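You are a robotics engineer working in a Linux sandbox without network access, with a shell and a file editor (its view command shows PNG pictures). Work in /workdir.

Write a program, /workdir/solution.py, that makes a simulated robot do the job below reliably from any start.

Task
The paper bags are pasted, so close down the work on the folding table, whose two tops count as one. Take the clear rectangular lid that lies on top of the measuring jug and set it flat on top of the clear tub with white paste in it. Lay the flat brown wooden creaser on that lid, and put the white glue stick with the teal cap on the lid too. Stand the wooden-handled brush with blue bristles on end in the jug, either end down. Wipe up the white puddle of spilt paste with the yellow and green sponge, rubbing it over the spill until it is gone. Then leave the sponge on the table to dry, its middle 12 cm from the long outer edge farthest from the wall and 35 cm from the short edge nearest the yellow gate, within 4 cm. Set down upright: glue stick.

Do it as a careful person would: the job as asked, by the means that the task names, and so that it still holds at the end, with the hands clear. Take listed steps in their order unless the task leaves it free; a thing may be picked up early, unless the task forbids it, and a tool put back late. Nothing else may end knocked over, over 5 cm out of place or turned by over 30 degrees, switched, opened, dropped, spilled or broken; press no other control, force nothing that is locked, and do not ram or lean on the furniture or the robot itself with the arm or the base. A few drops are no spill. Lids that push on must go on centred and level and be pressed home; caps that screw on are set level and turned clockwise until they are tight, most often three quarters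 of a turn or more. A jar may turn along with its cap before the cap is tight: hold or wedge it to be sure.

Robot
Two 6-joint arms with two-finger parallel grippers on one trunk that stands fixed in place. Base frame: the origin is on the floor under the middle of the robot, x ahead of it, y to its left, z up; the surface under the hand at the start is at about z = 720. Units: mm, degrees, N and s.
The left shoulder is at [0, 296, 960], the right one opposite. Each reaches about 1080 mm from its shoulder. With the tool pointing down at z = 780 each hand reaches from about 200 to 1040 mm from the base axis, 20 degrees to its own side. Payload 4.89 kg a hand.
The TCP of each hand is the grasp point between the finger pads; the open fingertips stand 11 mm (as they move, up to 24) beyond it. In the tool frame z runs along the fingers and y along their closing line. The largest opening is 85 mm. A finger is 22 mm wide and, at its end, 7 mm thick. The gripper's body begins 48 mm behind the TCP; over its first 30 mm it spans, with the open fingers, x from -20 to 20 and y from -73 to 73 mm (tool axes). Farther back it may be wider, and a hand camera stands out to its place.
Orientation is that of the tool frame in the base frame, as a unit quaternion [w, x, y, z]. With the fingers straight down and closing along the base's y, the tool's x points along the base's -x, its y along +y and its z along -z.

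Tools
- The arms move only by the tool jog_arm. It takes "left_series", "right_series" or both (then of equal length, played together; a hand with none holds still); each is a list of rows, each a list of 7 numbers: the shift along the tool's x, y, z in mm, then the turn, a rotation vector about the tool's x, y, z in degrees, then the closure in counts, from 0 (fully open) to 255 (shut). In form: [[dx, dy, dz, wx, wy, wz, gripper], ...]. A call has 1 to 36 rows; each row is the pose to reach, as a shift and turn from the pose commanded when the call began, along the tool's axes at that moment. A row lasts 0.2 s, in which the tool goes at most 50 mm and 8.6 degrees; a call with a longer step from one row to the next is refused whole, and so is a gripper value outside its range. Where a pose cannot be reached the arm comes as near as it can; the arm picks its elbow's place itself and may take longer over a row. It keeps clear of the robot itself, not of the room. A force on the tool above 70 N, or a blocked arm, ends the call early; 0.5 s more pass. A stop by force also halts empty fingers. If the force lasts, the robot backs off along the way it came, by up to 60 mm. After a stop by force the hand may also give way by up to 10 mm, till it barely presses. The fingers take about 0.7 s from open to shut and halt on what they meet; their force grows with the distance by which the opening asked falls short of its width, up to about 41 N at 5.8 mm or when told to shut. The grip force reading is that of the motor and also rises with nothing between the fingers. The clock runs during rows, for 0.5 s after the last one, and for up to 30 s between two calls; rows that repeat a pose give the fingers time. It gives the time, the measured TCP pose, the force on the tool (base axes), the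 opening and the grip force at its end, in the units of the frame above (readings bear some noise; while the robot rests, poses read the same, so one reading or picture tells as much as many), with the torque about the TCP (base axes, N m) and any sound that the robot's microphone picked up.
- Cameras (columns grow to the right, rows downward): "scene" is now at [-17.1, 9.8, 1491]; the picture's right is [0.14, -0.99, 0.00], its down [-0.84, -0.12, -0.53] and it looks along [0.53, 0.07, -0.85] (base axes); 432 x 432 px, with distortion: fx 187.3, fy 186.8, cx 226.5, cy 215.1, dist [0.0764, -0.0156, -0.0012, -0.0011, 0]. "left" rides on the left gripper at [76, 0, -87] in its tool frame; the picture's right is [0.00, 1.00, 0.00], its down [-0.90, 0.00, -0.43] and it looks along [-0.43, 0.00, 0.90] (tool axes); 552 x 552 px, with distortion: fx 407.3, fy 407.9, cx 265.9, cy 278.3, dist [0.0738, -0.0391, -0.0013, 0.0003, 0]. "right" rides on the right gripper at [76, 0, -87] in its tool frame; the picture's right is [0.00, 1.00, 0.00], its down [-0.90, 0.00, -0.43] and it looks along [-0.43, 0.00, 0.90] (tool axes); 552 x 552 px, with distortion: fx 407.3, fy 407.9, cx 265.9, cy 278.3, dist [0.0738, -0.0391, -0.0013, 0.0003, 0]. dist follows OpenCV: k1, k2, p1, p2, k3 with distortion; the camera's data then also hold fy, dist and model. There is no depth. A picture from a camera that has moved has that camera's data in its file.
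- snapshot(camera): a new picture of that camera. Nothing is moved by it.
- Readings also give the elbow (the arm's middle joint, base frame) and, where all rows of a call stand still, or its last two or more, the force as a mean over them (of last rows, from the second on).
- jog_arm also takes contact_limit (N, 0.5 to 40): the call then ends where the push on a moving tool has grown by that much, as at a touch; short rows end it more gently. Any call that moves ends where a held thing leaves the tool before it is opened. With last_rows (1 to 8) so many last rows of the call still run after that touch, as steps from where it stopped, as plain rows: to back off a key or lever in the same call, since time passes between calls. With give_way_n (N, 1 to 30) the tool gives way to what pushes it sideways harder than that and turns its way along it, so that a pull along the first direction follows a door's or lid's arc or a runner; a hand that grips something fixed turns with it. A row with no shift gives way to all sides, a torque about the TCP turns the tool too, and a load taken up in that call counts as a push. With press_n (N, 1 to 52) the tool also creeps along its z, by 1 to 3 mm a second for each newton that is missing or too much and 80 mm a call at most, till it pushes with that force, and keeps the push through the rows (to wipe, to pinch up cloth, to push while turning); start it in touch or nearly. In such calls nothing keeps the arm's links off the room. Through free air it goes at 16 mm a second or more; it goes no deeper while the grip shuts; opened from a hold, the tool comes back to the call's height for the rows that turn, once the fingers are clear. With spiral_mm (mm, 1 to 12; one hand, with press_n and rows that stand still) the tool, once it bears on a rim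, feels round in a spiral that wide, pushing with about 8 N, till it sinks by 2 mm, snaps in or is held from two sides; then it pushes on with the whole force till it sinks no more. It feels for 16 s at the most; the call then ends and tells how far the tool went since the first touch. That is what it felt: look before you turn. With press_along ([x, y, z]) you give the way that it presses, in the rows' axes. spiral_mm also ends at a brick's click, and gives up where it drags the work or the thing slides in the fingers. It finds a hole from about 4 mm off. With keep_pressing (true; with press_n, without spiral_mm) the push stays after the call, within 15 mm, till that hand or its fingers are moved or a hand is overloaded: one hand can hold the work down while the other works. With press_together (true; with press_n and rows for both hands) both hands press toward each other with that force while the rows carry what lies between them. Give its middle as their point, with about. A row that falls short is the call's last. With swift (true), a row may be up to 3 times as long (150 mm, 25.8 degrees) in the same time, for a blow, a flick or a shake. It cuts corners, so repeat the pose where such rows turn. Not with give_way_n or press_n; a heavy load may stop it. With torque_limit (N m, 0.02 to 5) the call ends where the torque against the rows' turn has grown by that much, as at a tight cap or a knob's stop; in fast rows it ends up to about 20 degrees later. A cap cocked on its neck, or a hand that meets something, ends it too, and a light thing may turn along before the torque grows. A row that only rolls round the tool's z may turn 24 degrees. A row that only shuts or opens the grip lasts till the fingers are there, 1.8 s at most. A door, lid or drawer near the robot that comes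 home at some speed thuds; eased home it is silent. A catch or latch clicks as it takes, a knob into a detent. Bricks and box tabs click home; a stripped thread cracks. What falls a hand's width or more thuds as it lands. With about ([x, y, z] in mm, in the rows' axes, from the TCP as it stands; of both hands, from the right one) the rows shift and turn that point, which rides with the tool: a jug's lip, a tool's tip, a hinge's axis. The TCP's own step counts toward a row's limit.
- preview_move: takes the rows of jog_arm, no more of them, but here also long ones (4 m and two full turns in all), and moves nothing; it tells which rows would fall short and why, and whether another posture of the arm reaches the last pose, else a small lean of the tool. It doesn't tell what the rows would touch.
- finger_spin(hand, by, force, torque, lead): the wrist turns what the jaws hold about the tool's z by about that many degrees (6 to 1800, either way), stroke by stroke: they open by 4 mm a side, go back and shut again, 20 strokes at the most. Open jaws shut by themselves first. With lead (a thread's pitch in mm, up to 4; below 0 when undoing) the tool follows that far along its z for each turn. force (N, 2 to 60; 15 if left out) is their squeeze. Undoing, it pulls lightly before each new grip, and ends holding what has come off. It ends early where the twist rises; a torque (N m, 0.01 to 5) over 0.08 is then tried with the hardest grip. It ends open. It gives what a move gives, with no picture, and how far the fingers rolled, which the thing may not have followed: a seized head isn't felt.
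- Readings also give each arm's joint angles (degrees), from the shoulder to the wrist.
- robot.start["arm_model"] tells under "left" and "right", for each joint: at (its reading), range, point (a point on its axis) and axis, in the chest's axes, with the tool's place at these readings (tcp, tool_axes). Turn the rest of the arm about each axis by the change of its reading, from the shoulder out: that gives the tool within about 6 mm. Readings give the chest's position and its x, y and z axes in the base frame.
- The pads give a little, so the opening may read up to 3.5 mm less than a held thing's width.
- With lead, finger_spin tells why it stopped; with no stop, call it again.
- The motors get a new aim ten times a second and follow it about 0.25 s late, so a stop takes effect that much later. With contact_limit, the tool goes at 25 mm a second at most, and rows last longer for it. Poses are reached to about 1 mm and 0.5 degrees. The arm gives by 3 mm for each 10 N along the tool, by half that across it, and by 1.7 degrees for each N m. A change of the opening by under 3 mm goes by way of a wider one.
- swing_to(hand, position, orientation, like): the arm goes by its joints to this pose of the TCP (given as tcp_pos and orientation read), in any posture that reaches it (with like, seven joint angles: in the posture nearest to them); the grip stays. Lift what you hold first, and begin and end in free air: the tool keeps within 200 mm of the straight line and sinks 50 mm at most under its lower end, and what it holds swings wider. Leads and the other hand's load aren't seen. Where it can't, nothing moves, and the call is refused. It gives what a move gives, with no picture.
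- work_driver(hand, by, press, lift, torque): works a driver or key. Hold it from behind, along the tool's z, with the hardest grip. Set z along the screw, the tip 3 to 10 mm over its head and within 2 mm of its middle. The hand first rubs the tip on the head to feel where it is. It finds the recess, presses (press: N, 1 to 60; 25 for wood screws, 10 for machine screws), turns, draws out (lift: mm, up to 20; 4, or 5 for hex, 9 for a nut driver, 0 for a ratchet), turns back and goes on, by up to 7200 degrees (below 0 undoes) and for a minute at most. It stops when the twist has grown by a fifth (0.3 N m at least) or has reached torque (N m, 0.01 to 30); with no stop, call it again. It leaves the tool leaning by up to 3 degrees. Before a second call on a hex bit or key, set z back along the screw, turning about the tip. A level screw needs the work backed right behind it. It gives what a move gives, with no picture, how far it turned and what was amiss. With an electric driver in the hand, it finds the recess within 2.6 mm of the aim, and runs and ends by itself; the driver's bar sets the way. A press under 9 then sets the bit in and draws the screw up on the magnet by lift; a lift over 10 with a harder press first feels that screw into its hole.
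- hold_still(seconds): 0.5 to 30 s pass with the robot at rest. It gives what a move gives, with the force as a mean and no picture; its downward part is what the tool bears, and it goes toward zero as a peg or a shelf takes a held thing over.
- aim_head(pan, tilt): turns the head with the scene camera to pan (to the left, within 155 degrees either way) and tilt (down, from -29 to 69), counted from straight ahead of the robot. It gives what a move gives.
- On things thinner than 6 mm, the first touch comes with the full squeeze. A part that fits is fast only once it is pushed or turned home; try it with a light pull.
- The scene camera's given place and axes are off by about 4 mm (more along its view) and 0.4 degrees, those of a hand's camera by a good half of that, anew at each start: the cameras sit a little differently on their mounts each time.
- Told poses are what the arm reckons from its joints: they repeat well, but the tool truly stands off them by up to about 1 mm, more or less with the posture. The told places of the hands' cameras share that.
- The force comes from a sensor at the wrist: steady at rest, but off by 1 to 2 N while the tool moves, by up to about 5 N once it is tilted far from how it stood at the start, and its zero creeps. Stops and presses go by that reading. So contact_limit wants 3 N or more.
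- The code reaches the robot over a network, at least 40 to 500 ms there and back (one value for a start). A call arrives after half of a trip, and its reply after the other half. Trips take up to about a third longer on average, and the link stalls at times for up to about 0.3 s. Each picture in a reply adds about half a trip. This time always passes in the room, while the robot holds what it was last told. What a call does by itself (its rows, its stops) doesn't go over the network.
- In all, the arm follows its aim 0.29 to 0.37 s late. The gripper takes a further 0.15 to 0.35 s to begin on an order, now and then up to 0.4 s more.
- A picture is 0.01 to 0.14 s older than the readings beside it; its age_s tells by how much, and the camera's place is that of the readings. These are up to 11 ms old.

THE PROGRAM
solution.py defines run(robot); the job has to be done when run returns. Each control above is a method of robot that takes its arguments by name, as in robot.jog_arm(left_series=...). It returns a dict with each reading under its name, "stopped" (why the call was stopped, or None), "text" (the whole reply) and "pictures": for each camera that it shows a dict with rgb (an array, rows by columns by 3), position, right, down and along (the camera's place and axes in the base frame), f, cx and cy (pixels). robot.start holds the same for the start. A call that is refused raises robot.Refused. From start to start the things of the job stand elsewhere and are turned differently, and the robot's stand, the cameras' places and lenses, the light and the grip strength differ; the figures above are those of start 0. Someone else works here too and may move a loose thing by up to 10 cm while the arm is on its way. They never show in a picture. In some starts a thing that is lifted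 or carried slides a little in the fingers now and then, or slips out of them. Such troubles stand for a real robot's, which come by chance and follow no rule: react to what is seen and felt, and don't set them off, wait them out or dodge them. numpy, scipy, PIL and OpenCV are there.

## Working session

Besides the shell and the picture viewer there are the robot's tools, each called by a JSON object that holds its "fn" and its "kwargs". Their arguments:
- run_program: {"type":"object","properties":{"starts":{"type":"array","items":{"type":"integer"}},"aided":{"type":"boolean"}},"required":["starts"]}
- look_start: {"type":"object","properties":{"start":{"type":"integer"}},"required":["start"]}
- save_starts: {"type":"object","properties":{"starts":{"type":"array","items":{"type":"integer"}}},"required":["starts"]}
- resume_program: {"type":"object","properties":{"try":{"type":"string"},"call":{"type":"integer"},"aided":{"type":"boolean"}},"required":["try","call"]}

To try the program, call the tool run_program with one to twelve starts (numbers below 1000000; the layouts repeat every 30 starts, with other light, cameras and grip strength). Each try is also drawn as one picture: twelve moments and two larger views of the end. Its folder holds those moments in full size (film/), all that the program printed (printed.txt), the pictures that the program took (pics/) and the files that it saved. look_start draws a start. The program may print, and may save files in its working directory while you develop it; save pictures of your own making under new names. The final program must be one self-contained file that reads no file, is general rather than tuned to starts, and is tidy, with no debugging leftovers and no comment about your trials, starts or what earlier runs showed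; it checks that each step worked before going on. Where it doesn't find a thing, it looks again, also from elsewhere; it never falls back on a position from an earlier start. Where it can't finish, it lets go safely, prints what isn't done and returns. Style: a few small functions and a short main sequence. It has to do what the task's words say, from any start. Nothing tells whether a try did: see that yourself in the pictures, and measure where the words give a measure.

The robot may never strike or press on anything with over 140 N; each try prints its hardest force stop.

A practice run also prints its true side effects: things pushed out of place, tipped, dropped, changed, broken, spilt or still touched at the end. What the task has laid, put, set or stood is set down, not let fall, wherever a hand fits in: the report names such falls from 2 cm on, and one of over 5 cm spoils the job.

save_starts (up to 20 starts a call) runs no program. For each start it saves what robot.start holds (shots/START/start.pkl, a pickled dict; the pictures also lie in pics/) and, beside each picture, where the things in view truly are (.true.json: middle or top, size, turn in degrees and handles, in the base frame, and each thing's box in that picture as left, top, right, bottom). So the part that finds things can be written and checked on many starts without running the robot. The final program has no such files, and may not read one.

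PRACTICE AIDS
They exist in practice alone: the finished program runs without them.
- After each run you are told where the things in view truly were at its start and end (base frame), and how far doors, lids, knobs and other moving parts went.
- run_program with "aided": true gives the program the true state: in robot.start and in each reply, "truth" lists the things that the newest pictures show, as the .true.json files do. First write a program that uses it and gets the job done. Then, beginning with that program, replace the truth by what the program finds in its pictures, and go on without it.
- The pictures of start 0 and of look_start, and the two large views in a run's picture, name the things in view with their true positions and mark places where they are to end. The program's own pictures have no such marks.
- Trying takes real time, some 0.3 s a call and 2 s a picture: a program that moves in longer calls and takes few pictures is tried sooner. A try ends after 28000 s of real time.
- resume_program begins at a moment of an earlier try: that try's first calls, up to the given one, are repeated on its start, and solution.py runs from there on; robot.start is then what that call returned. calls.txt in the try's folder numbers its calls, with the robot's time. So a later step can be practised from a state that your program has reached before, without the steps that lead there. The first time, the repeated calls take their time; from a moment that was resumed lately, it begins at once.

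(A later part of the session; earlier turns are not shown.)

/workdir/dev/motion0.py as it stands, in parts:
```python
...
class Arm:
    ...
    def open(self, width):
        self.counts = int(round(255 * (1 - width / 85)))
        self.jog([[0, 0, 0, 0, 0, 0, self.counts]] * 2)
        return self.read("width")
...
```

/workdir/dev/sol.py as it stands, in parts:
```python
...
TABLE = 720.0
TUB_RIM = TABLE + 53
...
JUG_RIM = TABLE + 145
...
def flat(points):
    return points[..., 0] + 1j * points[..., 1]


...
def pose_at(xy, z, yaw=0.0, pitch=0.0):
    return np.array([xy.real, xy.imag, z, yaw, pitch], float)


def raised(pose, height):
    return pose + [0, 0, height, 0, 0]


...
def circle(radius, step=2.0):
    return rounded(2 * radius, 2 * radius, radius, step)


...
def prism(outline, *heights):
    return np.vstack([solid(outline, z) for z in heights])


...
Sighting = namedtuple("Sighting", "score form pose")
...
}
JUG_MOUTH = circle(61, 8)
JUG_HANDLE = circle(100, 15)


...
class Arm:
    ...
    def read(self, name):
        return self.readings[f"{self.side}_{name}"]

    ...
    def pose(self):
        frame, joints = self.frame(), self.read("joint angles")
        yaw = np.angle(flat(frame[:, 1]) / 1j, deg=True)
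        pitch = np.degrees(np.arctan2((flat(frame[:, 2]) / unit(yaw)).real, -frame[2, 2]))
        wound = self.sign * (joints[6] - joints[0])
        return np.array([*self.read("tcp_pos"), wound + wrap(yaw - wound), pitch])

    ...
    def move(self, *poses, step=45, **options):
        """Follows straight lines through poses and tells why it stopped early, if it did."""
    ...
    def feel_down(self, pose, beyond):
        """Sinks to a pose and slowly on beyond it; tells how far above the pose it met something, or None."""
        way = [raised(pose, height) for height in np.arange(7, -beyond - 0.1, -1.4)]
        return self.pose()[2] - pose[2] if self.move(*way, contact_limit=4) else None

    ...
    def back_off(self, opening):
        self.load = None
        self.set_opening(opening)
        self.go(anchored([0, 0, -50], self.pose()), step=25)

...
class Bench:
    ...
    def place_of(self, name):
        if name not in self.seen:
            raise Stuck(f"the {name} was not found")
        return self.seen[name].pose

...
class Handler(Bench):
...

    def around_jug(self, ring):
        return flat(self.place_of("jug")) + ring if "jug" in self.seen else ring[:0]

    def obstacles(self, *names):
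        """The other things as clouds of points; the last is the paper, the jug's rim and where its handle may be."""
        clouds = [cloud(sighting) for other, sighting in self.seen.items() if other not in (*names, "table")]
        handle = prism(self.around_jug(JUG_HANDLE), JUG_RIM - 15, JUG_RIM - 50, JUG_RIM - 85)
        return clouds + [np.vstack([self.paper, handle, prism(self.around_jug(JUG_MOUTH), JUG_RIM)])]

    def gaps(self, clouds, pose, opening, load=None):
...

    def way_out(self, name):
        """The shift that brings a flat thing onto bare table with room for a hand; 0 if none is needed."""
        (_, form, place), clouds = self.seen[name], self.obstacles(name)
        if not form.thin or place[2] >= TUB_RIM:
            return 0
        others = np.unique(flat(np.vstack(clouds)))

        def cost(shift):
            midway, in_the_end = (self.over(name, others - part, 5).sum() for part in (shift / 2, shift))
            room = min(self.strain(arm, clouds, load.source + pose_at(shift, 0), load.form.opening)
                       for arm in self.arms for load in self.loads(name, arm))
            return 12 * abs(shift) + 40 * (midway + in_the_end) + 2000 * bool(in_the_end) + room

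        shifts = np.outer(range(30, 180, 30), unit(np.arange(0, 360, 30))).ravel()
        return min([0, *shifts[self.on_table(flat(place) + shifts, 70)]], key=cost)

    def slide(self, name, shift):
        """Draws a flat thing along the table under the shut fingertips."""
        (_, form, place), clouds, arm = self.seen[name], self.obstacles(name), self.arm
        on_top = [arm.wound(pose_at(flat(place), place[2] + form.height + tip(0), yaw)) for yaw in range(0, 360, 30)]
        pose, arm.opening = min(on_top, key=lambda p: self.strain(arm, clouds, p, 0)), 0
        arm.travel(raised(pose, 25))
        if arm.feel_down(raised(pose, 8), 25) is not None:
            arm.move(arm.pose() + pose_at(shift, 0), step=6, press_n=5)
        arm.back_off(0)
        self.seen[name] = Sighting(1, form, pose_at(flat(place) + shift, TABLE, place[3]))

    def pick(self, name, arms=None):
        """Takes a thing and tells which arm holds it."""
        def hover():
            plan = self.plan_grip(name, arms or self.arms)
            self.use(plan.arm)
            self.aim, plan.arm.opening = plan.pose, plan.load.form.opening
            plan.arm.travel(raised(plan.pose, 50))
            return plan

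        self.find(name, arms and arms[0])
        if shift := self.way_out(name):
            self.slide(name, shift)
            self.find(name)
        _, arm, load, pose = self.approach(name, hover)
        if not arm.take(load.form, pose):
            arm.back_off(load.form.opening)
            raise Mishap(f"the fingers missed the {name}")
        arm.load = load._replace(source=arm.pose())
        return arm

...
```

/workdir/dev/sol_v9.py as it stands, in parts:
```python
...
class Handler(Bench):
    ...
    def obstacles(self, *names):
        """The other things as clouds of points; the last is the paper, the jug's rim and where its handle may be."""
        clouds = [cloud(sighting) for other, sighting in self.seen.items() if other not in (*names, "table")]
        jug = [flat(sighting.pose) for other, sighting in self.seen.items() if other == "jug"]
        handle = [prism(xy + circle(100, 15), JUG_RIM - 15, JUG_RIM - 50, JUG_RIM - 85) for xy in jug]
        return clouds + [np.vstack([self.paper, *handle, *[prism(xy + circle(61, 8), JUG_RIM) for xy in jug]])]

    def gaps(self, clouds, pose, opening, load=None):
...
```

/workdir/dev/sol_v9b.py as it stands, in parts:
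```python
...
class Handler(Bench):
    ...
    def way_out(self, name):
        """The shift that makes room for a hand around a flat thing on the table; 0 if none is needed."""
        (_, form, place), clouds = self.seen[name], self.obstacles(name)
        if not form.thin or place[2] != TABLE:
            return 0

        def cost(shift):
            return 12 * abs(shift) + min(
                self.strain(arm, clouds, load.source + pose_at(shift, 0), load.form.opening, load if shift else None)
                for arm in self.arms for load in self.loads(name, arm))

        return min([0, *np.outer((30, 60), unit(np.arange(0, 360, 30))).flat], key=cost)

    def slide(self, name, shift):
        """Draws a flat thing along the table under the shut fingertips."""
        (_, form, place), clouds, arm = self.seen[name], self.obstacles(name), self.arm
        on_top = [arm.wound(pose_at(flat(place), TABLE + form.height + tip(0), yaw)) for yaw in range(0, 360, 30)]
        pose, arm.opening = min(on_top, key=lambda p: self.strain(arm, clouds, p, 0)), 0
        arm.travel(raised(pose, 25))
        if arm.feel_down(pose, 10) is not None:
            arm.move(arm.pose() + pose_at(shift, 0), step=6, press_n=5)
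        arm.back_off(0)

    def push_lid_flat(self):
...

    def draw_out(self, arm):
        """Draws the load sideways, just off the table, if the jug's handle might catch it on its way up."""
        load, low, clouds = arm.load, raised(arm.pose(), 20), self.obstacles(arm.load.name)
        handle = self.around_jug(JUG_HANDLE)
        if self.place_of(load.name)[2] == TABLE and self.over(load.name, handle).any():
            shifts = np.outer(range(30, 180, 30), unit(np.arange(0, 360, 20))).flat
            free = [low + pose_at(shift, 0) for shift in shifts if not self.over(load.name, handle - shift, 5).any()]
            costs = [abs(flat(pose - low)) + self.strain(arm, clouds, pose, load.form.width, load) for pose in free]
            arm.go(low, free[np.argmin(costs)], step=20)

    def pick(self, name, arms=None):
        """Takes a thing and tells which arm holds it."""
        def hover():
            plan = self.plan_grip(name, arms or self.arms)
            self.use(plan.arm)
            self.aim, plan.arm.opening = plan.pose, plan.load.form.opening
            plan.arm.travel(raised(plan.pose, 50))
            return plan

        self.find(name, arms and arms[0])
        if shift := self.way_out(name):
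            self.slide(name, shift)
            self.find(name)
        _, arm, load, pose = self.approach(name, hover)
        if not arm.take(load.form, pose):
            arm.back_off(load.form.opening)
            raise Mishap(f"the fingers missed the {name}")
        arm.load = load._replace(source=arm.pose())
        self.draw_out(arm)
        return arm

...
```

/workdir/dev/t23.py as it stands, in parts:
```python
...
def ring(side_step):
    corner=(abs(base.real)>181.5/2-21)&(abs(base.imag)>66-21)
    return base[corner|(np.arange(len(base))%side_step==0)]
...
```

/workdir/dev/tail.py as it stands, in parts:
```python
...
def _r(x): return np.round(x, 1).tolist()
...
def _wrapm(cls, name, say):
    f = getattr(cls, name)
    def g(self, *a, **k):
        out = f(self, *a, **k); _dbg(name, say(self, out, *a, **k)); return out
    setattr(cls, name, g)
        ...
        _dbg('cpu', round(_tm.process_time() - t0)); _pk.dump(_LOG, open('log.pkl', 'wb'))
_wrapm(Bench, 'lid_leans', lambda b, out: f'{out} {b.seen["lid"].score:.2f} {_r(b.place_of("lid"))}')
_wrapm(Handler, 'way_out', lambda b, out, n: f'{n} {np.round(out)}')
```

{"fn": "run_program", "kwargs": {"starts": [24,17,13,7,19,15,12,27,29,6], "aided": true}}

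```text
start 24: the program ran to its end; ended at 314 s after 117 calls; force stops 0; side effects: glue stick tipped; paste tub was pushed out of place; sponge was laid on the spill, not wiped over it; picture: runs/029_start24/film.png
truly, at the start (base frame, mm): tub lid middle [631.0, -226.0, 868.0], turned 94.0 degrees; paste tub middle [734.0, 60.0, 747.0], turned 76.0 degrees; wooden creaser middle [644.0, 508.0, 724.0], turned -101.0 degrees; glue stick middle [868.0, 103.0, 768.0], turned -77.0 degrees; paste brush middle [477.0, -91.0, 726.0], turned 67.0 degrees; measuring jug middle [630.0, -211.0, 792.0], turned 94.0 degrees; sponge middle [545.0, 110.0, 736.0]; folding table top [861.0, 200.0, 720.0], turned -90.0 degrees
truly, at the end (base frame, mm): tub lid middle [803.0, -83.0, 725.0], turned 38.0 degrees; paste tub middle [966.0, 70.0, 769.0], turned 53.0 degrees; wooden creaser middle [644.0, 508.0, 724.0], turned -101.0 degrees; glue stick middle [937.0, 95.0, 732.0], turned -108.0 degrees; paste brush middle [477.0, -91.0, 726.0], turned 67.0 degrees; measuring jug middle [630.0, -211.0, 792.0], turned 94.0 degrees; sponge middle [545.0, 110.0, 736.0]; folding table top [861.0, 200.0, 720.0], turned -90.0 degrees; clear plastic wrapper middle [1035.0, -236.0, 721.0]; top paper sheet middle [1105.0, -203.0, 733.0], its own corners [[919.0, -68.0, 733.0], [905.0, -318.0, 733.0], [1291.0, -338.0, 733.0], [1304.0, -89.0, 733.0]], 100% lying open; paper sheet middle [1098.0, -229.0, 733.0], its own corners [[910.0, -96.0, 733.0], [899.0, -346.0, 733.0], [1285.0, -362.0, 733.0], [1296.0, -113.0, 733.0]], 100% lying open; paper stack middle [1098.0, -224.0, 726.0], turned -92.0 degrees; half-made paper bag middle [1031.0, 173.0, 724.0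]
[24] Trying again: the lid slipped out of the fingers
[30] f 0.62 lost at [708.8, -7.5, 808.6, 80.3, -0.3] truth [{'name': 'tub lid', 'centre': [700.0, -80.0, 755.0], 'size': [183.0, 133.0, 7.0], 'yaw': 76.0, 'tilt': 21, 'foot_top_z': [719.0, 791.0]}]
[116] Trying again: the fingers missed the lid
[171] Trying again: the lid was not found
[233] Trying again: the lid was not found
[291] Trying again: the lid was not found
[314] Not done: lid on the tub (it did not work in several tries)
[314] done False

start 17: the program ran to its end; ended at 380 s after 132 calls; force stops 0; side effects: tub lid was dropped, not set down; sponge was laid on the spill, not wiped over it; tub lid was let fall 6 cm into its place; picture: runs/029_start17/film.png
truly, at the start (base frame, mm): tub lid middle [528.0, -370.0, 868.0], turned -165.0 degrees; paste tub middle [767.0, -9.0, 747.0], turned -103.0 degrees; wooden creaser middle [877.0, 228.0, 724.0], turned -80.0 degrees; glue stick middle [961.0, 261.0, 768.0], turned -85.0 degrees; paste brush middle [463.0, -174.0, 726.0], turned -95.0 degrees; measuring jug middle [514.0, -374.0, 792.0], turned -165.0 degrees; sponge middle [518.0, 40.0, 736.0]; folding table top [811.0, 100.0, 720.0], turned -90.0 degrees
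truly, at the end (base frame, mm): tub lid middle [664.0, -155.0, 752.0], turned -127.0 degrees; paste tub middle [767.0, -8.0, 747.0], turned -102.0 degrees; wooden creaser middle [877.0, 228.0, 724.0], turned -80.0 degrees; glue stick middle [961.0, 261.0, 768.0], turned -85.0 degrees; paste brush middle [463.0, -174.0, 726.0], turned -95.0 degrees; measuring jug middle [514.0, -374.0, 792.0], turned -165.0 degrees; sponge middle [518.0, 40.0, 736.0]; folding table top [811.0, 100.0, 720.0], turned -90.0 degrees; half-made paper bag middle [981.0, 73.0, 724.0]; card bag former middle [1030.0, 74.0, 721.0], turned -89.0 degrees
[28] Trying again: the lid slipped out of the fingers
[35] f 0.6 lost at [690.0, -110.1, 807.5, 59.1, -0.2] truth [{'name': 'tub lid', 'centre': [666.0, -154.0, 752.0], 'size': [183.0, 133.0, 7.0], 'yaw': -129.0, 'tilt': 19, 'foot_top_z': [719.0, 786.0]}]
[98] Trying again: the lid was not found
[201] Trying again: the lid was not found
[269] Trying again: the lid was not found
[357] Trying again: the lid was not found
[380] Not done: lid on the tub (it did not work in several tries)
[380] done False

start 13: the program ran to its end; ended at 249 s after 92 calls; force stops 0; side effects: paste tub was pushed out of place; sponge was laid on the spill, not wiped over it; picture: runs/029_start13/film.png
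truly, at the start (base frame, mm): tub lid middle [617.0, -299.0, 868.0], turned -90.0 degrees; paste tub middle [720.0, 10.0, 747.0], turned -90.0 degrees; wooden creaser middle [644.0, 385.0, 724.0], turned 171.0 degrees; glue stick middle [941.0, 427.0, 768.0], turned -24.0 degrees; paste brush middle [466.0, -149.0, 726.0], turned 54.0 degrees; measuring jug middle [617.0, -314.0, 792.0], turned -90.0 degrees; sponge middle [584.0, 17.0, 736.0]; folding table top [811.0, 150.0, 720.0], turned -90.0 degrees
truly, at the end (base frame, mm): tub lid middle [671.0, 70.0, 777.0], turned -36.0 degrees; paste tub middle [670.0, 69.0, 747.0], turned -36.0 degrees; wooden creaser middle [644.0, 385.0, 724.0], turned 171.0 degrees; glue stick middle [941.0, 427.0, 768.0], turned -24.0 degrees; paste brush middle [466.0, -149.0, 726.0], turned 54.0 degrees; measuring jug middle [617.0, -314.0, 792.0], turned -90.0 degrees; sponge middle [566.0, 11.0, 736.0]; folding table top [811.0, 150.0, 720.0], turned -90.0 degrees; half-made paper bag middle [981.0, 123.0, 724.0]; card bag former middle [1030.0, 124.0, 721.0], turned -89.0 degrees
[24] Trying again: the lid slipped out of the fingers
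[31] f 0.6 lost at [695.2, -62.8, 807.2, 89.8, 0.1] truth [{'name': 'tub lid', 'centre': [652.0, -144.0, 753.0], 'size': [183.0, 133.0, 7.0], 'yaw': -93.0, 'tilt': 20, 'foot_top_z': [719.0, 787.0]}]
[123] Trying again: the lid was not found
[249] done True

start 7: the program ran to its end; ended at 361 s after 137 calls; force stops 0; side effects: tub lid was dropped, not set down; sponge was laid on the spill, not wiped over it; tub lid was let fall 11 cm into its place; picture: runs/029_start7/film.png
truly, at the start (base frame, mm): tub lid middle [663.0, -87.0, 868.0], turned -79.0 degrees; paste tub middle [757.0, 134.0, 747.0], turned -64.0 degrees; wooden creaser middle [736.0, 316.0, 724.0], turned -59.0 degrees; glue stick middle [832.0, 308.0, 768.0], turned -177.0 degrees; paste brush middle [500.0, -67.0, 726.0], turned -73.0 degrees; measuring jug middle [666.0, -101.0, 792.0], turned -79.0 degrees; sponge middle [592.0, 136.0, 736.0]; folding table top [811.0, 200.0, 720.0], turned -90.0 degrees
truly, at the end (base frame, mm): tub lid middle [715.0, 77.0, 758.0], turned -82.0 degrees; paste tub middle [790.0, 172.0, 747.0], turned -62.0 degrees; wooden creaser middle [736.0, 316.0, 724.0], turned -59.0 degrees; glue stick middle [832.0, 308.0, 768.0], turned -177.0 degrees; paste brush middle [500.0, -67.0, 726.0], turned -73.0 degrees; measuring jug middle [665.0, -102.0, 792.0], turned -79.0 degrees; sponge middle [590.0, 136.0, 736.0]; folding table top [811.0, 200.0, 720.0], turned -90.0 degrees; half-made paper bag middle [981.0, 173.0, 724.0]; card bag former middle [1030.0, 174.0, 721.0], turned -89.0 degrees; narrow paper bag middle [1131.0, 405.0, 792.0], turned -91.0 degrees; top narrow paper bag middle [1126.0, 407.0, 796.0]
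[24] Trying again: the lid slipped out of the fingers
[34] f 0.45 lost at [725.5, 54.0, 879.7, -249.4, 0.4] truth [{'name': 'tub lid', 'centre': [708.0, 54.0, 767.0], 'size': [183.0, 133.0, 7.0], 'yaw': -85.0, 'tilt': 28, 'foot_top_z': [718.0, 816.0]}]
[118] Trying again: the lid was not found
[200] Trying again: the lid was not found
[280] Trying again: the lid was not found
[343] Trying again: the lid was not found
[361] Not done: lid on the tub (it did not work in several tries)
[361] done False

start 19: the program ran to its end; ended at 228 s after 85 calls; force stops 0; side effects: paste tub was pushed out of place; sponge was laid on the spill, not wiped over it; picture: runs/029_start19/film.png
truly, at the start (base frame, mm): tub lid middle [651.0, -345.0, 868.0], turned -99.0 degrees; paste tub middle [647.0, 17.0, 747.0], turned 90.0 degrees; wooden creaser middle [582.0, 336.0, 724.0], turned 7.0 degrees; glue stick middle [961.0, 264.0, 768.0], turned -71.0 degrees; paste brush middle [414.0, -67.0, 726.0], turned -77.0 degrees; measuring jug middle [649.0, -360.0, 792.0], turned -99.0 degrees; sponge middle [581.0, -139.0, 736.0]; folding table top [811.0, 100.0, 720.0], turned -90.0 degrees
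truly, at the end (base frame, mm): tub lid middle [792.0, 89.0, 777.0], turned -102.0 degrees; paste tub middle [790.0, 87.0, 747.0], turned 78.0 degrees; wooden creaser middle [582.0, 336.0, 724.0], turned 7.0 degrees; glue stick middle [961.0, 264.0, 768.0], turned -71.0 degrees; paste brush middle [414.0, -67.0, 726.0], turned -77.0 degrees; measuring jug middle [649.0, -360.0, 792.0], turned -99.0 degrees; sponge middle [553.0, -170.0, 736.0]; folding table top [811.0, 100.0, 720.0], turned -90.0 degrees; half-made paper bag middle [981.0, 73.0, 724.0]; card bag former middle [1030.0, 74.0, 721.0], turned -89.0 degrees; narrow paper bag middle [1131.0, 305.0, 792.0], turned -91.0 degrees; narrow paper bag middle [1132.0, 316.0, 784.0], turned -92.0 degrees; top narrow paper bag middle [1126.0, 307.0, 796.0]; narrow paper bag middle [1127.0, 325.0, 781.0], turned -90.0 degrees; narrow paper bag middle [1133.0, 321.0, 776.0], turned -91.0 degrees; narrow paper bag middle [1122.0, 331.0, 770.0], turned -89.0 degrees
[27] Trying again: the lid slipped out of the fingers
[34] f 0.7 lost at [647.7, -47.1, 808.0, 88.2, -0.5] truth [{'name': 'tub lid', 'centre': [647.0, -107.0, 770.0], 'size': [183.0, 133.0, 7.0], 'yaw': -92.0, 'tilt': 11, 'foot_top_z': [749.0, 791.0]}]
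[129] Trying again: the tub was not found
[149] f 0.7 lost at [776.9, -94.2, 720.0, 73.6, -0.2] truth [{'name': 'tub lid', 'centre': [769.0, -94.0, 724.0], 'size': [183.0, 133.0, 7.0], 'yaw': -107.0, 'tilt': 0, 'foot_top_z': [720.0, 727.0]}]
[228] done True

start 15: the program ran to its end; ended at 138 s after 50 calls; force stops 0; side effects: sponge was laid on the spill, not wiped over it; picture: runs/029_start15/film.png
truly, at the start (base frame, mm): tub lid middle [648.0, -187.0, 868.0], turned -68.0 degrees; paste tub middle [750.0, 92.0, 747.0], turned -76.0 degrees; wooden creaser middle [635.0, 329.0, 724.0], turned -100.0 degrees; glue stick middle [674.0, 225.0, 768.0], turned -99.0 degrees; paste brush middle [483.0, -266.0, 726.0], turned -111.0 degrees; measuring jug middle [653.0, -201.0, 792.0], turned -68.0 degrees; sponge middle [572.0, 92.0, 736.0]; folding table top [811.0, 150.0, 720.0], turned -90.0 degrees
truly, at the end (base frame, mm): tub lid middle [751.0, 109.0, 777.0], turned 107.0 degrees; paste tub middle [752.0, 108.0, 747.0], turned -74.0 degrees; wooden creaser middle [635.0, 329.0, 724.0], turned -100.0 degrees; glue stick middle [674.0, 225.0, 768.0], turned -99.0 degrees; paste brush middle [483.0, -266.0, 726.0], turned -111.0 degrees; measuring jug middle [654.0, -201.0, 792.0], turned -68.0 degrees; sponge middle [572.0, 92.0, 736.0]; folding table top [811.0, 150.0, 720.0], turned -90.0 degrees; half-made paper bag middle [981.0, 123.0, 724.0]; card bag former middle [1030.0, 124.0, 721.0], turned -89.0 degrees
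[27] Trying again: the lid slipped out of the fingers
[32] f 0.5 lost at [743.9, -32.7, 879.6, -126.5, 0.2] truth [{'name': 'tub lid', 'centre': [713.0, -88.0, 724.0], 'size': [183.0, 133.0, 7.0], 'yaw': -38.0, 'tilt': 0, 'foot_top_z': [720.0, 728.0]}]
[138] done True

start 12: the program ran to its end; ended at 392 s after 145 calls; force stops 0; side effects: paste tub was pushed out of place; tub lid was dropped, not set down; sponge was laid on the spill, not wiped over it; tub lid was let fall 14 cm into its place; picture: runs/029_start12/film.png
truly, at the start (base frame, mm): tub lid middle [641.0, -220.0, 868.0], turned -92.0 degrees; paste tub middle [753.0, 47.0, 747.0], turned 122.0 degrees; wooden creaser middle [658.0, 258.0, 724.0], turned -18.0 degrees; glue stick middle [812.0, 231.0, 768.0], turned -68.0 degrees; paste brush middle [503.0, -307.0, 726.0], turned 76.0 degrees; measuring jug middle [640.0, -235.0, 792.0], turned -92.0 degrees; sponge middle [435.0, 115.0, 736.0]; folding table top [811.0, 200.0, 720.0], turned -90.0 degrees
truly, at the end (base frame, mm): tub lid middle [631.0, -24.0, 749.0], turned -141.0 degrees; paste tub middle [717.0, 106.0, 747.0], turned 128.0 degrees; wooden creaser middle [658.0, 258.0, 724.0], turned -18.0 degrees; glue stick middle [812.0, 231.0, 768.0], turned -68.0 degrees; paste brush middle [503.0, -307.0, 726.0], turned 76.0 degrees; measuring jug middle [641.0, -235.0, 792.0], turned -92.0 degrees; sponge middle [435.0, 115.0, 736.0]; folding table top [811.0, 200.0, 720.0], turned -90.0 degrees; half-made paper bag middle [981.0, 173.0, 724.0]; card bag former middle [1030.0, 174.0, 721.0], turned -89.0 degrees
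[27] Trying again: the lid slipped out of the fingers
[33] f 0.42 lost at [708.3, -5.2, 823.7, -6.8, 0.2] truth [{'name': 'tub lid', 'centre': [658.0, -68.0, 752.0], 'size': [183.0, 133.0, 7.0], 'yaw': -156.0, 'tilt': 18, 'foot_top_z': [719.0, 786.0]}]
[133] Trying again: the lid was not found
[221] Trying again: the lid was not found
[290] Trying again: the lid was not found
[389] Trying again: the lid was not found
[392] Not done: lid on the tub (it did not work in several tries)
[392] done False

start 27: the program ran to its end; ended at 404 s after 134 calls; force stops 0; side effects: paste tub was pushed out of place; sponge was laid on the spill, not wiped over it; picture: runs/029_start27/film.png
truly, at the start (base frame, mm): tub lid middle [553.0, -251.0, 868.0], turned -62.0 degrees; paste tub middle [684.0, 20.0, 747.0], turned 90.0 degrees; wooden creaser middle [571.0, 317.0, 724.0], turned 97.0 degrees; glue stick middle [864.0, 289.0, 768.0], turned 20.0 degrees; paste brush middle [411.0, -109.0, 726.0], turned -178.0 degrees; measuring jug middle [560.0, -264.0, 792.0], turned -62.0 degrees; sponge middle [495.0, 15.0, 736.0]; folding table top [761.0, 150.0, 720.0], turned -90.0 degrees; single paper bag middle [750.0, 474.0, 721.0]
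truly, at the end (base frame, mm): tub lid middle [692.0, -196.0, 760.0], turned -126.0 degrees; paste tub middle [787.0, -86.0, 747.0], turned 89.0 degrees; wooden creaser middle [571.0, 317.0, 724.0], turned 97.0 degrees; glue stick middle [864.0, 289.0, 768.0], turned 20.0 degrees; paste brush middle [411.0, -109.0, 726.0], turned -178.0 degrees; measuring jug middle [560.0, -264.0, 792.0], turned -62.0 degrees; sponge middle [495.0, 15.0, 736.0]; folding table top [761.0, 150.0, 720.0], turned -90.0 degrees; half-made paper bag middle [931.0, 123.0, 724.0]; clear plastic wrapper middle [940.0, -302.0, 720.0]; top paper sheet middle [1014.0, -263.0, 736.0], its own corners [[843.0, -141.0, 727.0], [818.0, -385.0, 736.0], [1204.0, -390.0, 733.0], [1208.0, -140.0, 733.0]], 100% lying open; card bag former middle [980.0, 124.0, 721.0], turned -89.0 degrees; paper sheet middle [1003.0, -285.0, 732.0], its own corners [[807.0, -165.0, 733.0], [813.0, -415.0, 732.0], [1199.0, -404.0, 732.0], [1193.0, -155.0, 732.0]], 100% lying open; paper sheet middle [1002.0, -287.0, 733.0], its own corners [[807.0, -166.0, 733.0], [812.0, -416.0, 733.0], [1197.0, -409.0, 733.0], [1193.0, -159.0, 733.0]], 100% lying open; paper stack middle [1002.0, -282.0, 726.0], turned -89.0 degrees
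[27] Trying again: the lid slipped out of the fingers
[35] f 0.45 lost at [634.1, -92.4, 887.1, -258.8, 0.5] truth [{'name': 'tub lid', 'centre': [633.0, -128.0, 756.0], 'size': [183.0, 133.0, 7.0], 'yaw': -75.0, 'tilt': 19, 'foot_top_z': [719.0, 793.0]}]
[176] Trying again: the lid was not found
[260] Trying again: the lid was not found
[311] Trying again: the lid was not found
[384] Trying again: the lid was not found
[403] Not done: lid on the tub (it did not work in several tries)
[403] done False

start 29: the program ran to its end; ended at 354 s after 134 calls; force stops 0; side effects: paste tub was pushed out of place; sponge was laid on the spill, not wiped over it; picture: runs/029_start29/film.png
truly, at the start (base frame, mm): tub lid middle [614.0, -260.0, 868.0], turned 43.0 degrees; paste tub middle [655.0, 66.0, 747.0], turned 67.0 degrees; wooden creaser middle [619.0, 347.0, 724.0], turned 5.0 degrees; glue stick middle [806.0, 285.0, 768.0], turned -1.0 degrees; paste brush middle [442.0, -127.0, 726.0], turned 104.0 degrees; measuring jug middle [625.0, -250.0, 792.0], turned 43.0 degrees; sponge middle [473.0, 122.0, 736.0]; folding table top [811.0, 200.0, 720.0], turned -90.0 degrees
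truly, at the end (base frame, mm): tub lid middle [653.0, 66.0, 751.0], turned 66.0 degrees; paste tub middle [811.0, 94.0, 747.0], turned 55.0 degrees; wooden creaser middle [619.0, 347.0, 724.0], turned 5.0 degrees; glue stick middle [806.0, 285.0, 768.0], turned -1.0 degrees; paste brush middle [442.0, -127.0, 726.0], turned 104.0 degrees; measuring jug middle [625.0, -250.0, 792.0], turned 42.0 degrees; sponge middle [473.0, 122.0, 736.0]; folding table top [811.0, 200.0, 720.0], turned -90.0 degrees; half-made paper bag middle [981.0, 173.0, 724.0]; card bag former middle [1030.0, 174.0, 721.0], turned -89.0 degrees
[23] Trying again: the lid slipped out of the fingers
[29] f 0.5 lost at [642.9, -49.3, 872.7, 58.2, -0.1] truth [{'name': 'tub lid', 'centre': [640.0, -97.0, 755.0], 'size': [183.0, 133.0, 7.0], 'yaw': 47.0, 'tilt': 18, 'foot_top_z': [719.0, 791.0]}]
[187] Trying again: the lid was not found
[265] Trying again: the lid was not found
[340] Trying again: the lid was not found
[354] Not done: lid on the tub (it did not work in several tries)
[354] done False

start 6: the program ran to its end; ended at 84 s after 38 calls; force stops 0; side effects: sponge was laid on the spill, not wiped over it; picture: runs/029_start6/film.png
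truly, at the start (base frame, mm): tub lid middle [673.0, -374.0, 868.0], turned 150.0 degrees; paste tub middle [706.0, -125.0, 747.0], turned 101.0 degrees; wooden creaser middle [620.0, 100.0, 724.0], turned -88.0 degrees; glue stick middle [771.0, 328.0, 768.0], turned -31.0 degrees; paste brush middle [521.0, -106.0, 726.0], turned 47.0 degrees; measuring jug middle [660.0, -367.0, 792.0], turned 150.0 degrees; sponge middle [490.0, 99.0, 736.0]; folding table top [861.0, 150.0, 720.0], turned -90.0 degrees
truly, at the end (base frame, mm): tub lid middle [703.0, -126.0, 777.0], turned 100.0 degrees; paste tub middle [706.0, -125.0, 747.0], turned 101.0 degrees; wooden creaser middle [620.0, 100.0, 724.0], turned -88.0 degrees; glue stick middle [771.0, 328.0, 768.0], turned -31.0 degrees; paste brush middle [521.0, -106.0, 726.0], turned 47.0 degrees; measuring jug middle [660.0, -367.0, 792.0], turned 150.0 degrees; sponge middle [490.0, 99.0, 736.0]; folding table top [861.0, 150.0, 720.0], turned -90.0 degrees; clear plastic wrapper middle [1037.0, -292.0, 720.0]; half-made paper bag middle [1031.0, 123.0, 724.0]; top paper sheet middle [1107.0, -255.0, 733.0], its own corners [[920.0, -121.0, 733.0], [908.0, -371.0, 733.0], [1294.0, -388.0, 733.0], [1305.0, -139.0, 733.0]], 100% lying open
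[22] Trying again: the lid slipped out of the fingers
[29] f 0.6 lost at [697.2, -171.1, 879.9, -250.3, -0.4] truth [{'name': 'tub lid', 'centre': [700.0, -185.0, 777.0], 'size': [183.0, 133.0, 7.0], 'yaw': 116.0, 'tilt': 0, 'foot_top_z': [773.0, 780.0]}]
[84] done True
```

```bash
cd /workdir/runs; for s in 17 24 15 19; do echo "== $s"; sed -n '/lid_leans/,$p' 029_start$s/debug.txt | cut -c1-150 | grep -v PIC | head -24; done
```

```text
== 17
[42] spot lid form0 score 1.29 [665.5, -150.6, 720.0, 52.2, 0.0]
[42] lid_leans True 1.85 [664.8, -153.5, 746.2, 231.7, 0.0]
[42] way_out lid (-15-26j)
[58]     #20 r 11 rows  -> [664.0, -153.3, 801.6, 0.2, -0.3] F [0.1, 0.5, 0.2] w 0.0 32.7  
[61]     #21 r 24 rows {'contact_limit': 4} -> [665.7, -152.8, 779.1, -0.2, 0.3] F [-0.1, 0.3, 1.3] w 0.0 32.3 stopped in row 14 (right hand): the for
[61] feel_down -5.8
[64]     #22 r 6 rows {'press_n': 5} -> [650.2, -178.8, 770.4, -0.2, 0.3] F [0.3, 0.4, 0.4] w 0.0 32.1  
[65]     #23 r 2 rows  -> [650.2, -178.7, 770.4, -0.2, 0.3] F [0.3, 0.2, 0.4] w 0.0 32.4  
[66]     #24 r 3 rows  -> [650.2, -179.0, 820.1, -0.2, 0.3] F [-0.1, 0.8, -0.5] w 0.0 32.1  
[69]     #25 r 9 rows  -> [703.4, -170.5, 978.2, 10.1, -13.2] F [0.2, 0.1, -0.5] w 84.8 0.0  
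[69] spot lid NONE
[73]     #27 r 7 rows  -> [702.8, -169.9, 1158.0, 10.2, -13.0] F [-0.1, 0.3, -0.4] w 84.8 0.0  
[73] spot lid NONE
[79]     #29 r 9 rows  -> [524.4, -324.1, 1177.7, -4.9, -12.9] F [0.2, 0.4, -0.5] w 84.8 0.1  
[82]     #31 r 7 rows  -> [674.2, -323.1, 1178.2, -3.7, -12.9] F [-0.2, 0.3, -0.2] w 84.8 0.1  
[86]     #33 r 10 rows  -> [664.4, -48.0, 1184.3, 21.0, -7.0] F [0.0, 0.3, -0.5] w 84.8 0.0  
[88]     #35 r 7 rows  -> [518.5, -24.8, 1178.2, 27.6, -13.1] F [0.5, 0.2, -0.3] w 84.8 0.0  
[93]     #37 r 14 rows  -> [422.0, -459.7, 1080.3, 0.3, 0.1] F [0.3, 0.6, -0.1] w 84.8 0.1  
[96]     #38 l 9 rows  -> [533.9, 244.9, 1178.2, -4.6, -13.1] F [0.2, 0.0, -0.7] w 85.2 0.1  
[98]     #40 l 7 rows  -> [706.1, 279.4, 1184.1, -0.8, -7.0] F [0.7, -0.1, -0.6] w 85.2 0.1  
[98] spot lid NONE
[98] PRINT Trying again: the lid was not found
[116]     #42 l 11 rows  -> [420.7, 459.8, 1079.3, 0.2, 0.1] F [0.7, -1.0, -0.4] w 85.2 0.1  
[120]     #43 r 16 rows  -> [763.5, -9.8, 988.7, 20.6, -0.9] F [0.2, -0.5, -0.3] w 84.8 0.1  
== 24
[46] spot lid NONE
[46] lid_leans True 1.60 [696.0, -80.1, 754.5, 255.3, 0.0]
[46] way_out lid (150+0j)
[64]     #22 r 22 rows  -> [697.0, -80.9, 810.4, -90.2, -0.2] F [-0.4, 0.0, 0.2] w 0.0 30.7  
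[68]     #23 r 24 rows {'contact_limit': 4} -> [695.8, -80.3, 781.8, -90.2, 0.4] F [0.7, -0.3, 1.4] w 0.0 30.6 stopped in row 18 (right hand): the for
[68] feel_down -11.4
[74]     #24 r 26 rows {'press_n': 5} -> [845.8, -79.8, 761.3, -90.2, 0.4] F [0.0, 0.1, 0.0] w 0.0 30.7  
[75]     #25 r 2 rows  -> [845.6, -79.7, 760.4, -90.2, 0.4] F [-0.2, -0.2, -0.2] w 0.0 30.9  
[77]     #26 r 4 rows  -> [845.2, -79.5, 810.9, -90.2, 0.4] F [-0.1, 0.0, 0.6] w 0.0 30.9  
[81]     #27 r 20 rows  -> [843.6, -81.1, 991.6, 14.7, -0.9] F [-0.6, 0.5, 0.3] w 84.7 0.1  
[81] spot lid form0 score 1.56 [815.1, -73.5, 720.0, 39.3, 0.0]
[81] plan_grip lid right cost 785 [856.3, -123.8, 747.6, 39.3, 0.0] gaps [ inf  60.  inf 107.  inf  inf  76.   9.] w2
[84]     #29 r 4 rows  -> [812.4, -74.2, 991.3, 15.1, -0.9] F [0.0, -0.5, -0.5] w 84.7 0.1  
[84] spot lid form0 score 1.69 [815.4, -73.6, 720.0, 39.4, 0.0]
[84] way_out lid (-15-26j)
[91]     #31 r 9 rows  -> [816.3, -73.6, 776.1, 30.4, 0.1] F [0.8, 0.0, 0.1] w 0.0 34.5  
[95]     #32 r 24 rows {'contact_limit': 4} -> [814.9, -72.9, 747.1, 29.9, 0.1] F [0.2, -0.4, 1.0] w 0.0 31.8 stopped in row 17 (right hand): the forc
[95] feel_down -11.6
[97]     #33 r 6 rows {'press_n': 5} -> [800.1, -99.0, 746.9, 29.9, 0.1] F [-0.1, 1.4, 5.0] w 0.0 31.3  
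[98]     #34 r 2 rows  -> [800.1, -99.1, 746.9, 29.9, -0.0] F [-0.2, 0.7, 4.9] w 0.0 31.9  
[99]     #35 r 4 rows  -> [800.6, -99.0, 794.8, 29.9, -0.1] F [0.3, -0.2, -0.3] w 0.0 33.8  
[102]     #36 r 10 rows  -> [797.4, -100.4, 991.8, 13.9, -0.7] F [0.9, -0.1, -0.6] w 85.3 0.0  
[102] spot lid form0 score 1.80 [799.6, -98.3, 720.0, 41.6, 0.0]
[102] plan_grip lid right cost 833 [842.8, -146.8, 747.6, 41.6, 0.0] gaps [ inf  68.  inf 128.  inf  inf  51.   4.] w2
== 15
[49] spot lid form0 score 1.68 [708.5, -88.0, 720.0, 142.0, 0.0]
[49] lid_leans False 1.68 [708.5, -88.0, 720.0, 142.0, 0.0]
[60]     #22 r 8 rows  -> [759.8, -73.1, 978.0, 16.3, -13.1] F [0.1, 1.5, -0.4] w 85.0 0.0  
[60] spot lid form0 score 1.75 [709.0, -87.2, 720.0, 142.0, 0.0]
[60] plan_grip lid right cost 986 [784.5, -63.7, 747.6, -38.0, 0.0] gaps [ inf  23.  inf  inf  inf 111.  49.  11.] w2
[60] spot lid form0 score 1.77 [709.0, -87.2, 720.0, 142.0, 0.0]
[60] way_out lid (90+0j)
[72]     #25 r 26 rows  -> [708.8, -87.3, 775.8, -119.9, 0.3] F [-0.2, 0.0, 0.2] w 0.0 20.1  
[76]     #26 r 24 rows {'contact_limit': 4} -> [709.2, -86.9, 747.1, -119.9, -0.1] F [0.3, 0.0, 1.0] w 0.0 17.0 stopped in row 18 (right hand): the fo
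[76] feel_down -11.6
[80]     #27 r 16 rows {'press_n': 5} -> [798.6, -87.2, 747.0, -119.9, -0.2] F [-2.3, -0.2, 6.2] w 0.0 17.0  
[81]     #28 r 2 rows  -> [798.8, -87.1, 747.0, -119.9, -0.2] F [-1.8, -0.1, 5.9] w 0.0 16.8  
[83]     #29 r 3 rows  -> [799.0, -87.3, 795.2, -119.9, -0.4] F [0.0, -0.1, 0.0] w 0.0 19.9  
[88]     #30 r 24 rows  -> [797.0, -87.3, 992.2, 14.9, -1.0] F [-0.3, -0.2, 0.0] w 85.0 0.0  
[88] spot lid form0 score 1.79 [784.5, -82.7, 720.0, 140.9, 0.0]
[88] plan_grip lid right cost 934 [860.4, -60.7, 747.6, -39.1, 0.0] gaps [ inf  40.  inf  inf  inf 167.  99.  26.] w2
[93]     #32 r 14 rows  -> [859.9, -60.1, 797.4, -39.4, -0.2] F [-0.2, 0.0, 0.0] w 25.5 0.1  
[93] still_there lid True [(1.71, 2.3)]
[97]     #34 r 10 rows {'contact_limit': 4} -> [860.6, -60.7, 747.2, -39.3, 0.1] F [-0.1, -0.2, 1.2] w 25.5 0.2 stopped in row 10 (right hand): the fo
[97] feel_down 0.1
[98]     #35 r 2 rows  -> [860.6, -60.7, 747.2, -39.3, 0.1] F [0.0, -0.2, 0.8] w 25.5 0.3  
[100]     #36 r 2 rows  -> [860.6, -60.7, 747.7, -39.3, 0.1] F [0.1, -0.1, 1.3] w 2.4 21.6  
[109]     #37 r 36 rows  -> [707.2, 87.6, 816.1, 79.1, 0.0] F [0.0, 0.2, -0.1] w 2.4 21.1  
[111]     #38 r 8 rows  -> [673.5, 120.1, 835.9, 104.1, 0.1] F [0.0, 0.1, 0.1] w 2.4 21.4  
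== 19
[41] spot lid NONE
[41] lid_leans True 1.45 [646.1, -103.3, 763.7, 88.0, 0.0]
[41] way_out lid (150+0j)
[57]     #20 r 16 rows  -> [646.2, -103.2, 819.7, 90.3, 0.0] F [-0.6, -0.2, 0.6] w 0.0 21.6  
[61]     #21 r 24 rows {'contact_limit': 4} -> [646.6, -103.2, 795.3, 89.8, 0.0] F [0.2, 0.1, 1.5] w 0.0 23.7 stopped in row 14 (right hand): the forc
[61] feel_down -7.1
[67]     #22 r 26 rows {'press_n': 5} -> [796.4, -104.2, 774.5, 89.8, 0.0] F [-1.1, 0.2, 1.6] w 0.0 21.3  
[68]     #23 r 2 rows  -> [796.4, -104.2, 774.4, 89.8, 0.0] F [-1.0, 0.2, 0.9] w 0.0 21.3  
[70]     #24 r 3 rows  -> [796.3, -103.7, 824.2, 89.8, 0.0] F [-0.6, 0.2, -1.0] w 0.0 22.2  
[74]     #25 r 17 rows  -> [822.2, -96.7, 984.3, 13.4, -7.3] F [-0.7, -0.3, 0.1] w 85.2 0.1  
[74] spot lid form0 score 1.74 [755.3, -106.7, 720.0, 74.5, 0.0]
[78]     #27 r 4 rows  -> [781.0, -100.6, 983.8, 14.5, -6.8] F [-0.8, -0.1, -0.3] w 85.2 0.0  
[78] spot lid form0 score 1.88 [755.5, -107.1, 720.0, 74.4, 0.0]
[78] plan_grip lid right cost 749 [818.1, -124.5, 747.6, 74.4, 0.0] gaps [ inf  58.  inf  inf  inf 113.  95.  25.] w2
[78] spot lid form0 score 1.87 [755.5, -107.0, 720.0, 74.3, 0.0]
[78] way_out lid (26+15j)
[86]     #30 r 10 rows  -> [756.1, -106.5, 775.8, 0.0, 0.0] F [-0.2, 0.0, 0.6] w 0.0 25.3  
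[90]     #31 r 24 rows {'contact_limit': 4} -> [755.9, -106.5, 747.6, 0.0, 0.0] F [0.1, -0.1, 0.9] w 0.0 24.5 stopped in row 17 (right hand): the forc
[90] feel_down -11.1
[92]     #32 r 6 rows {'press_n': 5} -> [782.0, -91.8, 747.4, -0.0, 0.1] F [-1.1, -0.9, 5.1] w 0.0 23.9  
[93]     #33 r 2 rows  -> [782.0, -91.8, 747.4, -0.0, 0.1] F [-1.2, -0.6, 5.3] w 0.0 24.4  
[95]     #34 r 3 rows  -> [781.8, -91.7, 794.7, 0.0, 0.0] F [-0.4, -0.3, -0.6] w 0.0 24.8  
[98]     #35 r 10 rows  -> [807.1, -85.9, 984.9, 14.7, -7.0] F [-0.6, -0.2, -0.3] w 85.2 0.0  
[98] spot lid form0 score 2.01 [776.5, -94.6, 720.0, 73.4, 0.0]
```

```bash
cd /workdir/dev; cp sol.py sol_drag.py; cp sol_v9b.py sol.py
python - <<'E'
s=open('sol.py').read(); d=open('sol_drag.py').read()
def rep(a,b):
    global s
    assert s.count(a)==1,a
    s=s.replace(a,b)
def cut(a,b,new=''):
    global s
    i=s.index(a); j=s.index(b,i); s=s[:i]+new+s[j:]
cut('    def way_out(self, name):','    def slide(self',d[d.index('    def way_out(self, name):'):d.index('    def slide(self')].replace('place[2] >= TUB_RIM','place[2] != TABLE'))
cut('    def draw_out(self','    def pick(self')
rep('''        self.draw_out(arm)
''','')
rep('''JUG_MOUTH = circle(61, 8)
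JUG_HANDLE = circle(100, 15)
''','')
rep('''    def around_jug(self, ring):
        return flat(self.place_of("jug")) + ring if "jug" in self.seen else ring[:0]

''','')
rep('''        handle = prism(self.around_jug(JUG_HANDLE), JUG_RIM - 15, JUG_RIM - 50, JUG_RIM - 85)
        return clouds + [np.vstack([self.paper, handle, prism(self.around_jug(JUG_MOUTH), JUG_RIM)])]
''','''        jug = [flat(sighting.pose) for other, sighting in self.seen.items() if other == "jug"]
        handle = [prism(xy + circle(100, 15), JUG_RIM - 15, JUG_RIM - 50, JUG_RIM - 85) for xy in jug]
        return clouds + [np.vstack([self.paper, *handle, *[prism(xy + circle(61, 8), JUG_RIM) for xy in jug]])]
''')
rep('''        if arm.feel_down(pose, 10) is not None:
            arm.move(arm.pose() + pose_at(shift, 0), step=6, press_n=5)
        arm.back_off(0)
''','''        if arm.feel_down(raised(pose, 8), 18) is not None:
            arm.move(arm.pose() + pose_at(shift, 0), step=6, press_n=5)
        arm.back_off(0)
        self.seen[name] = Sighting(1, form, place + pose_at(shift, 0))
''')
open('sol.py','w').write(s)
t=open('tail.py').read()
t=t.replace("_wrapm(Bench, 'lid_leans', lambda b, out: f'{out} {b.seen[\"lid\"].score:.2f} {_r(b.place_of(\"lid\"))}')","_wrapm(Bench, 'leaning_lid', lambda b, out: out if out is None else _r(out))")
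open('tail.py','w').write(t)
E
diff sol_v9.py sol.py; python mkdrop.py "{24:0.62,17:0.6,13:0.6,7:0.45,19:0.7,15:0.5,12:0.42,27:0.45,29:0.5,8:0.45}" 5
```

```text
289,290c289,290
<         reach = (tub.form.outline * unit(tub.pose[3] - yaw)).real.min()
<         yield pose_at(flat(tub.pose) + reach * unit(yaw), TUB_RIM, yaw, pitch)
---
>         reach = (FORMS["tub"][0].outline * unit(tub[3] - yaw)).real.min()
>         yield pose_at(flat(tub) + reach * unit(yaw), TUB_RIM, yaw, pitch)
773,774c773,774
<         tub, form, middle = self.seen["tub"], FORMS["lid"][0], None
<         view = self.look(self.nearest(flat(tub.pose)), flat(tub.pose), TABLE + 540)
---
>         xy, form, middle = flat(self.place_of("lid")), FORMS["lid"][0], None
>         view = self.look(self.nearest(xy), xy, TABLE + 540)
776c776
<         for slope in slopes(tub):
---
>         for slope in slopes(self.place_of("tub")):
895c895
<         """The shift that makes room for a hand around a flat thing on the table; 0 if none is needed."""
---
>         """The shift that brings a flat thing onto bare table with room for a hand; 0 if none is needed."""
898a899
>         others = np.unique(flat(np.vstack(clouds)))
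901,903c902,905
<             return 12 * abs(shift) + min(
<                 self.strain(arm, clouds, load.source + pose_at(shift, 0), load.form.opening, load if shift else None)
<                 for arm in self.arms for load in self.loads(name, arm))
---
>             midway, in_the_end = (self.over(name, others - part, 5).sum() for part in (shift / 2, shift))
>             room = min(self.strain(arm, clouds, load.source + pose_at(shift, 0), load.form.opening)
>                        for arm in self.arms for load in self.loads(name, arm))
>             return 12 * abs(shift) + 40 * (midway + in_the_end) + 2000 * bool(in_the_end) + room
905c907,908
<         return min([0, *np.outer((30, 60), unit(np.arange(0, 360, 30))).flat], key=cost)
---
>         shifts = np.outer(range(30, 180, 30), unit(np.arange(0, 360, 30))).ravel()
>         return min([0, *shifts[self.on_table(flat(place) + shifts, 70)]], key=cost)
913c916
<         if arm.feel_down(pose, 10) is not None:
---
>         if arm.feel_down(raised(pose, 8), 18) is not None:
915a919
>         self.seen[name] = Sighting(1, form, place + pose_at(shift, 0))
```

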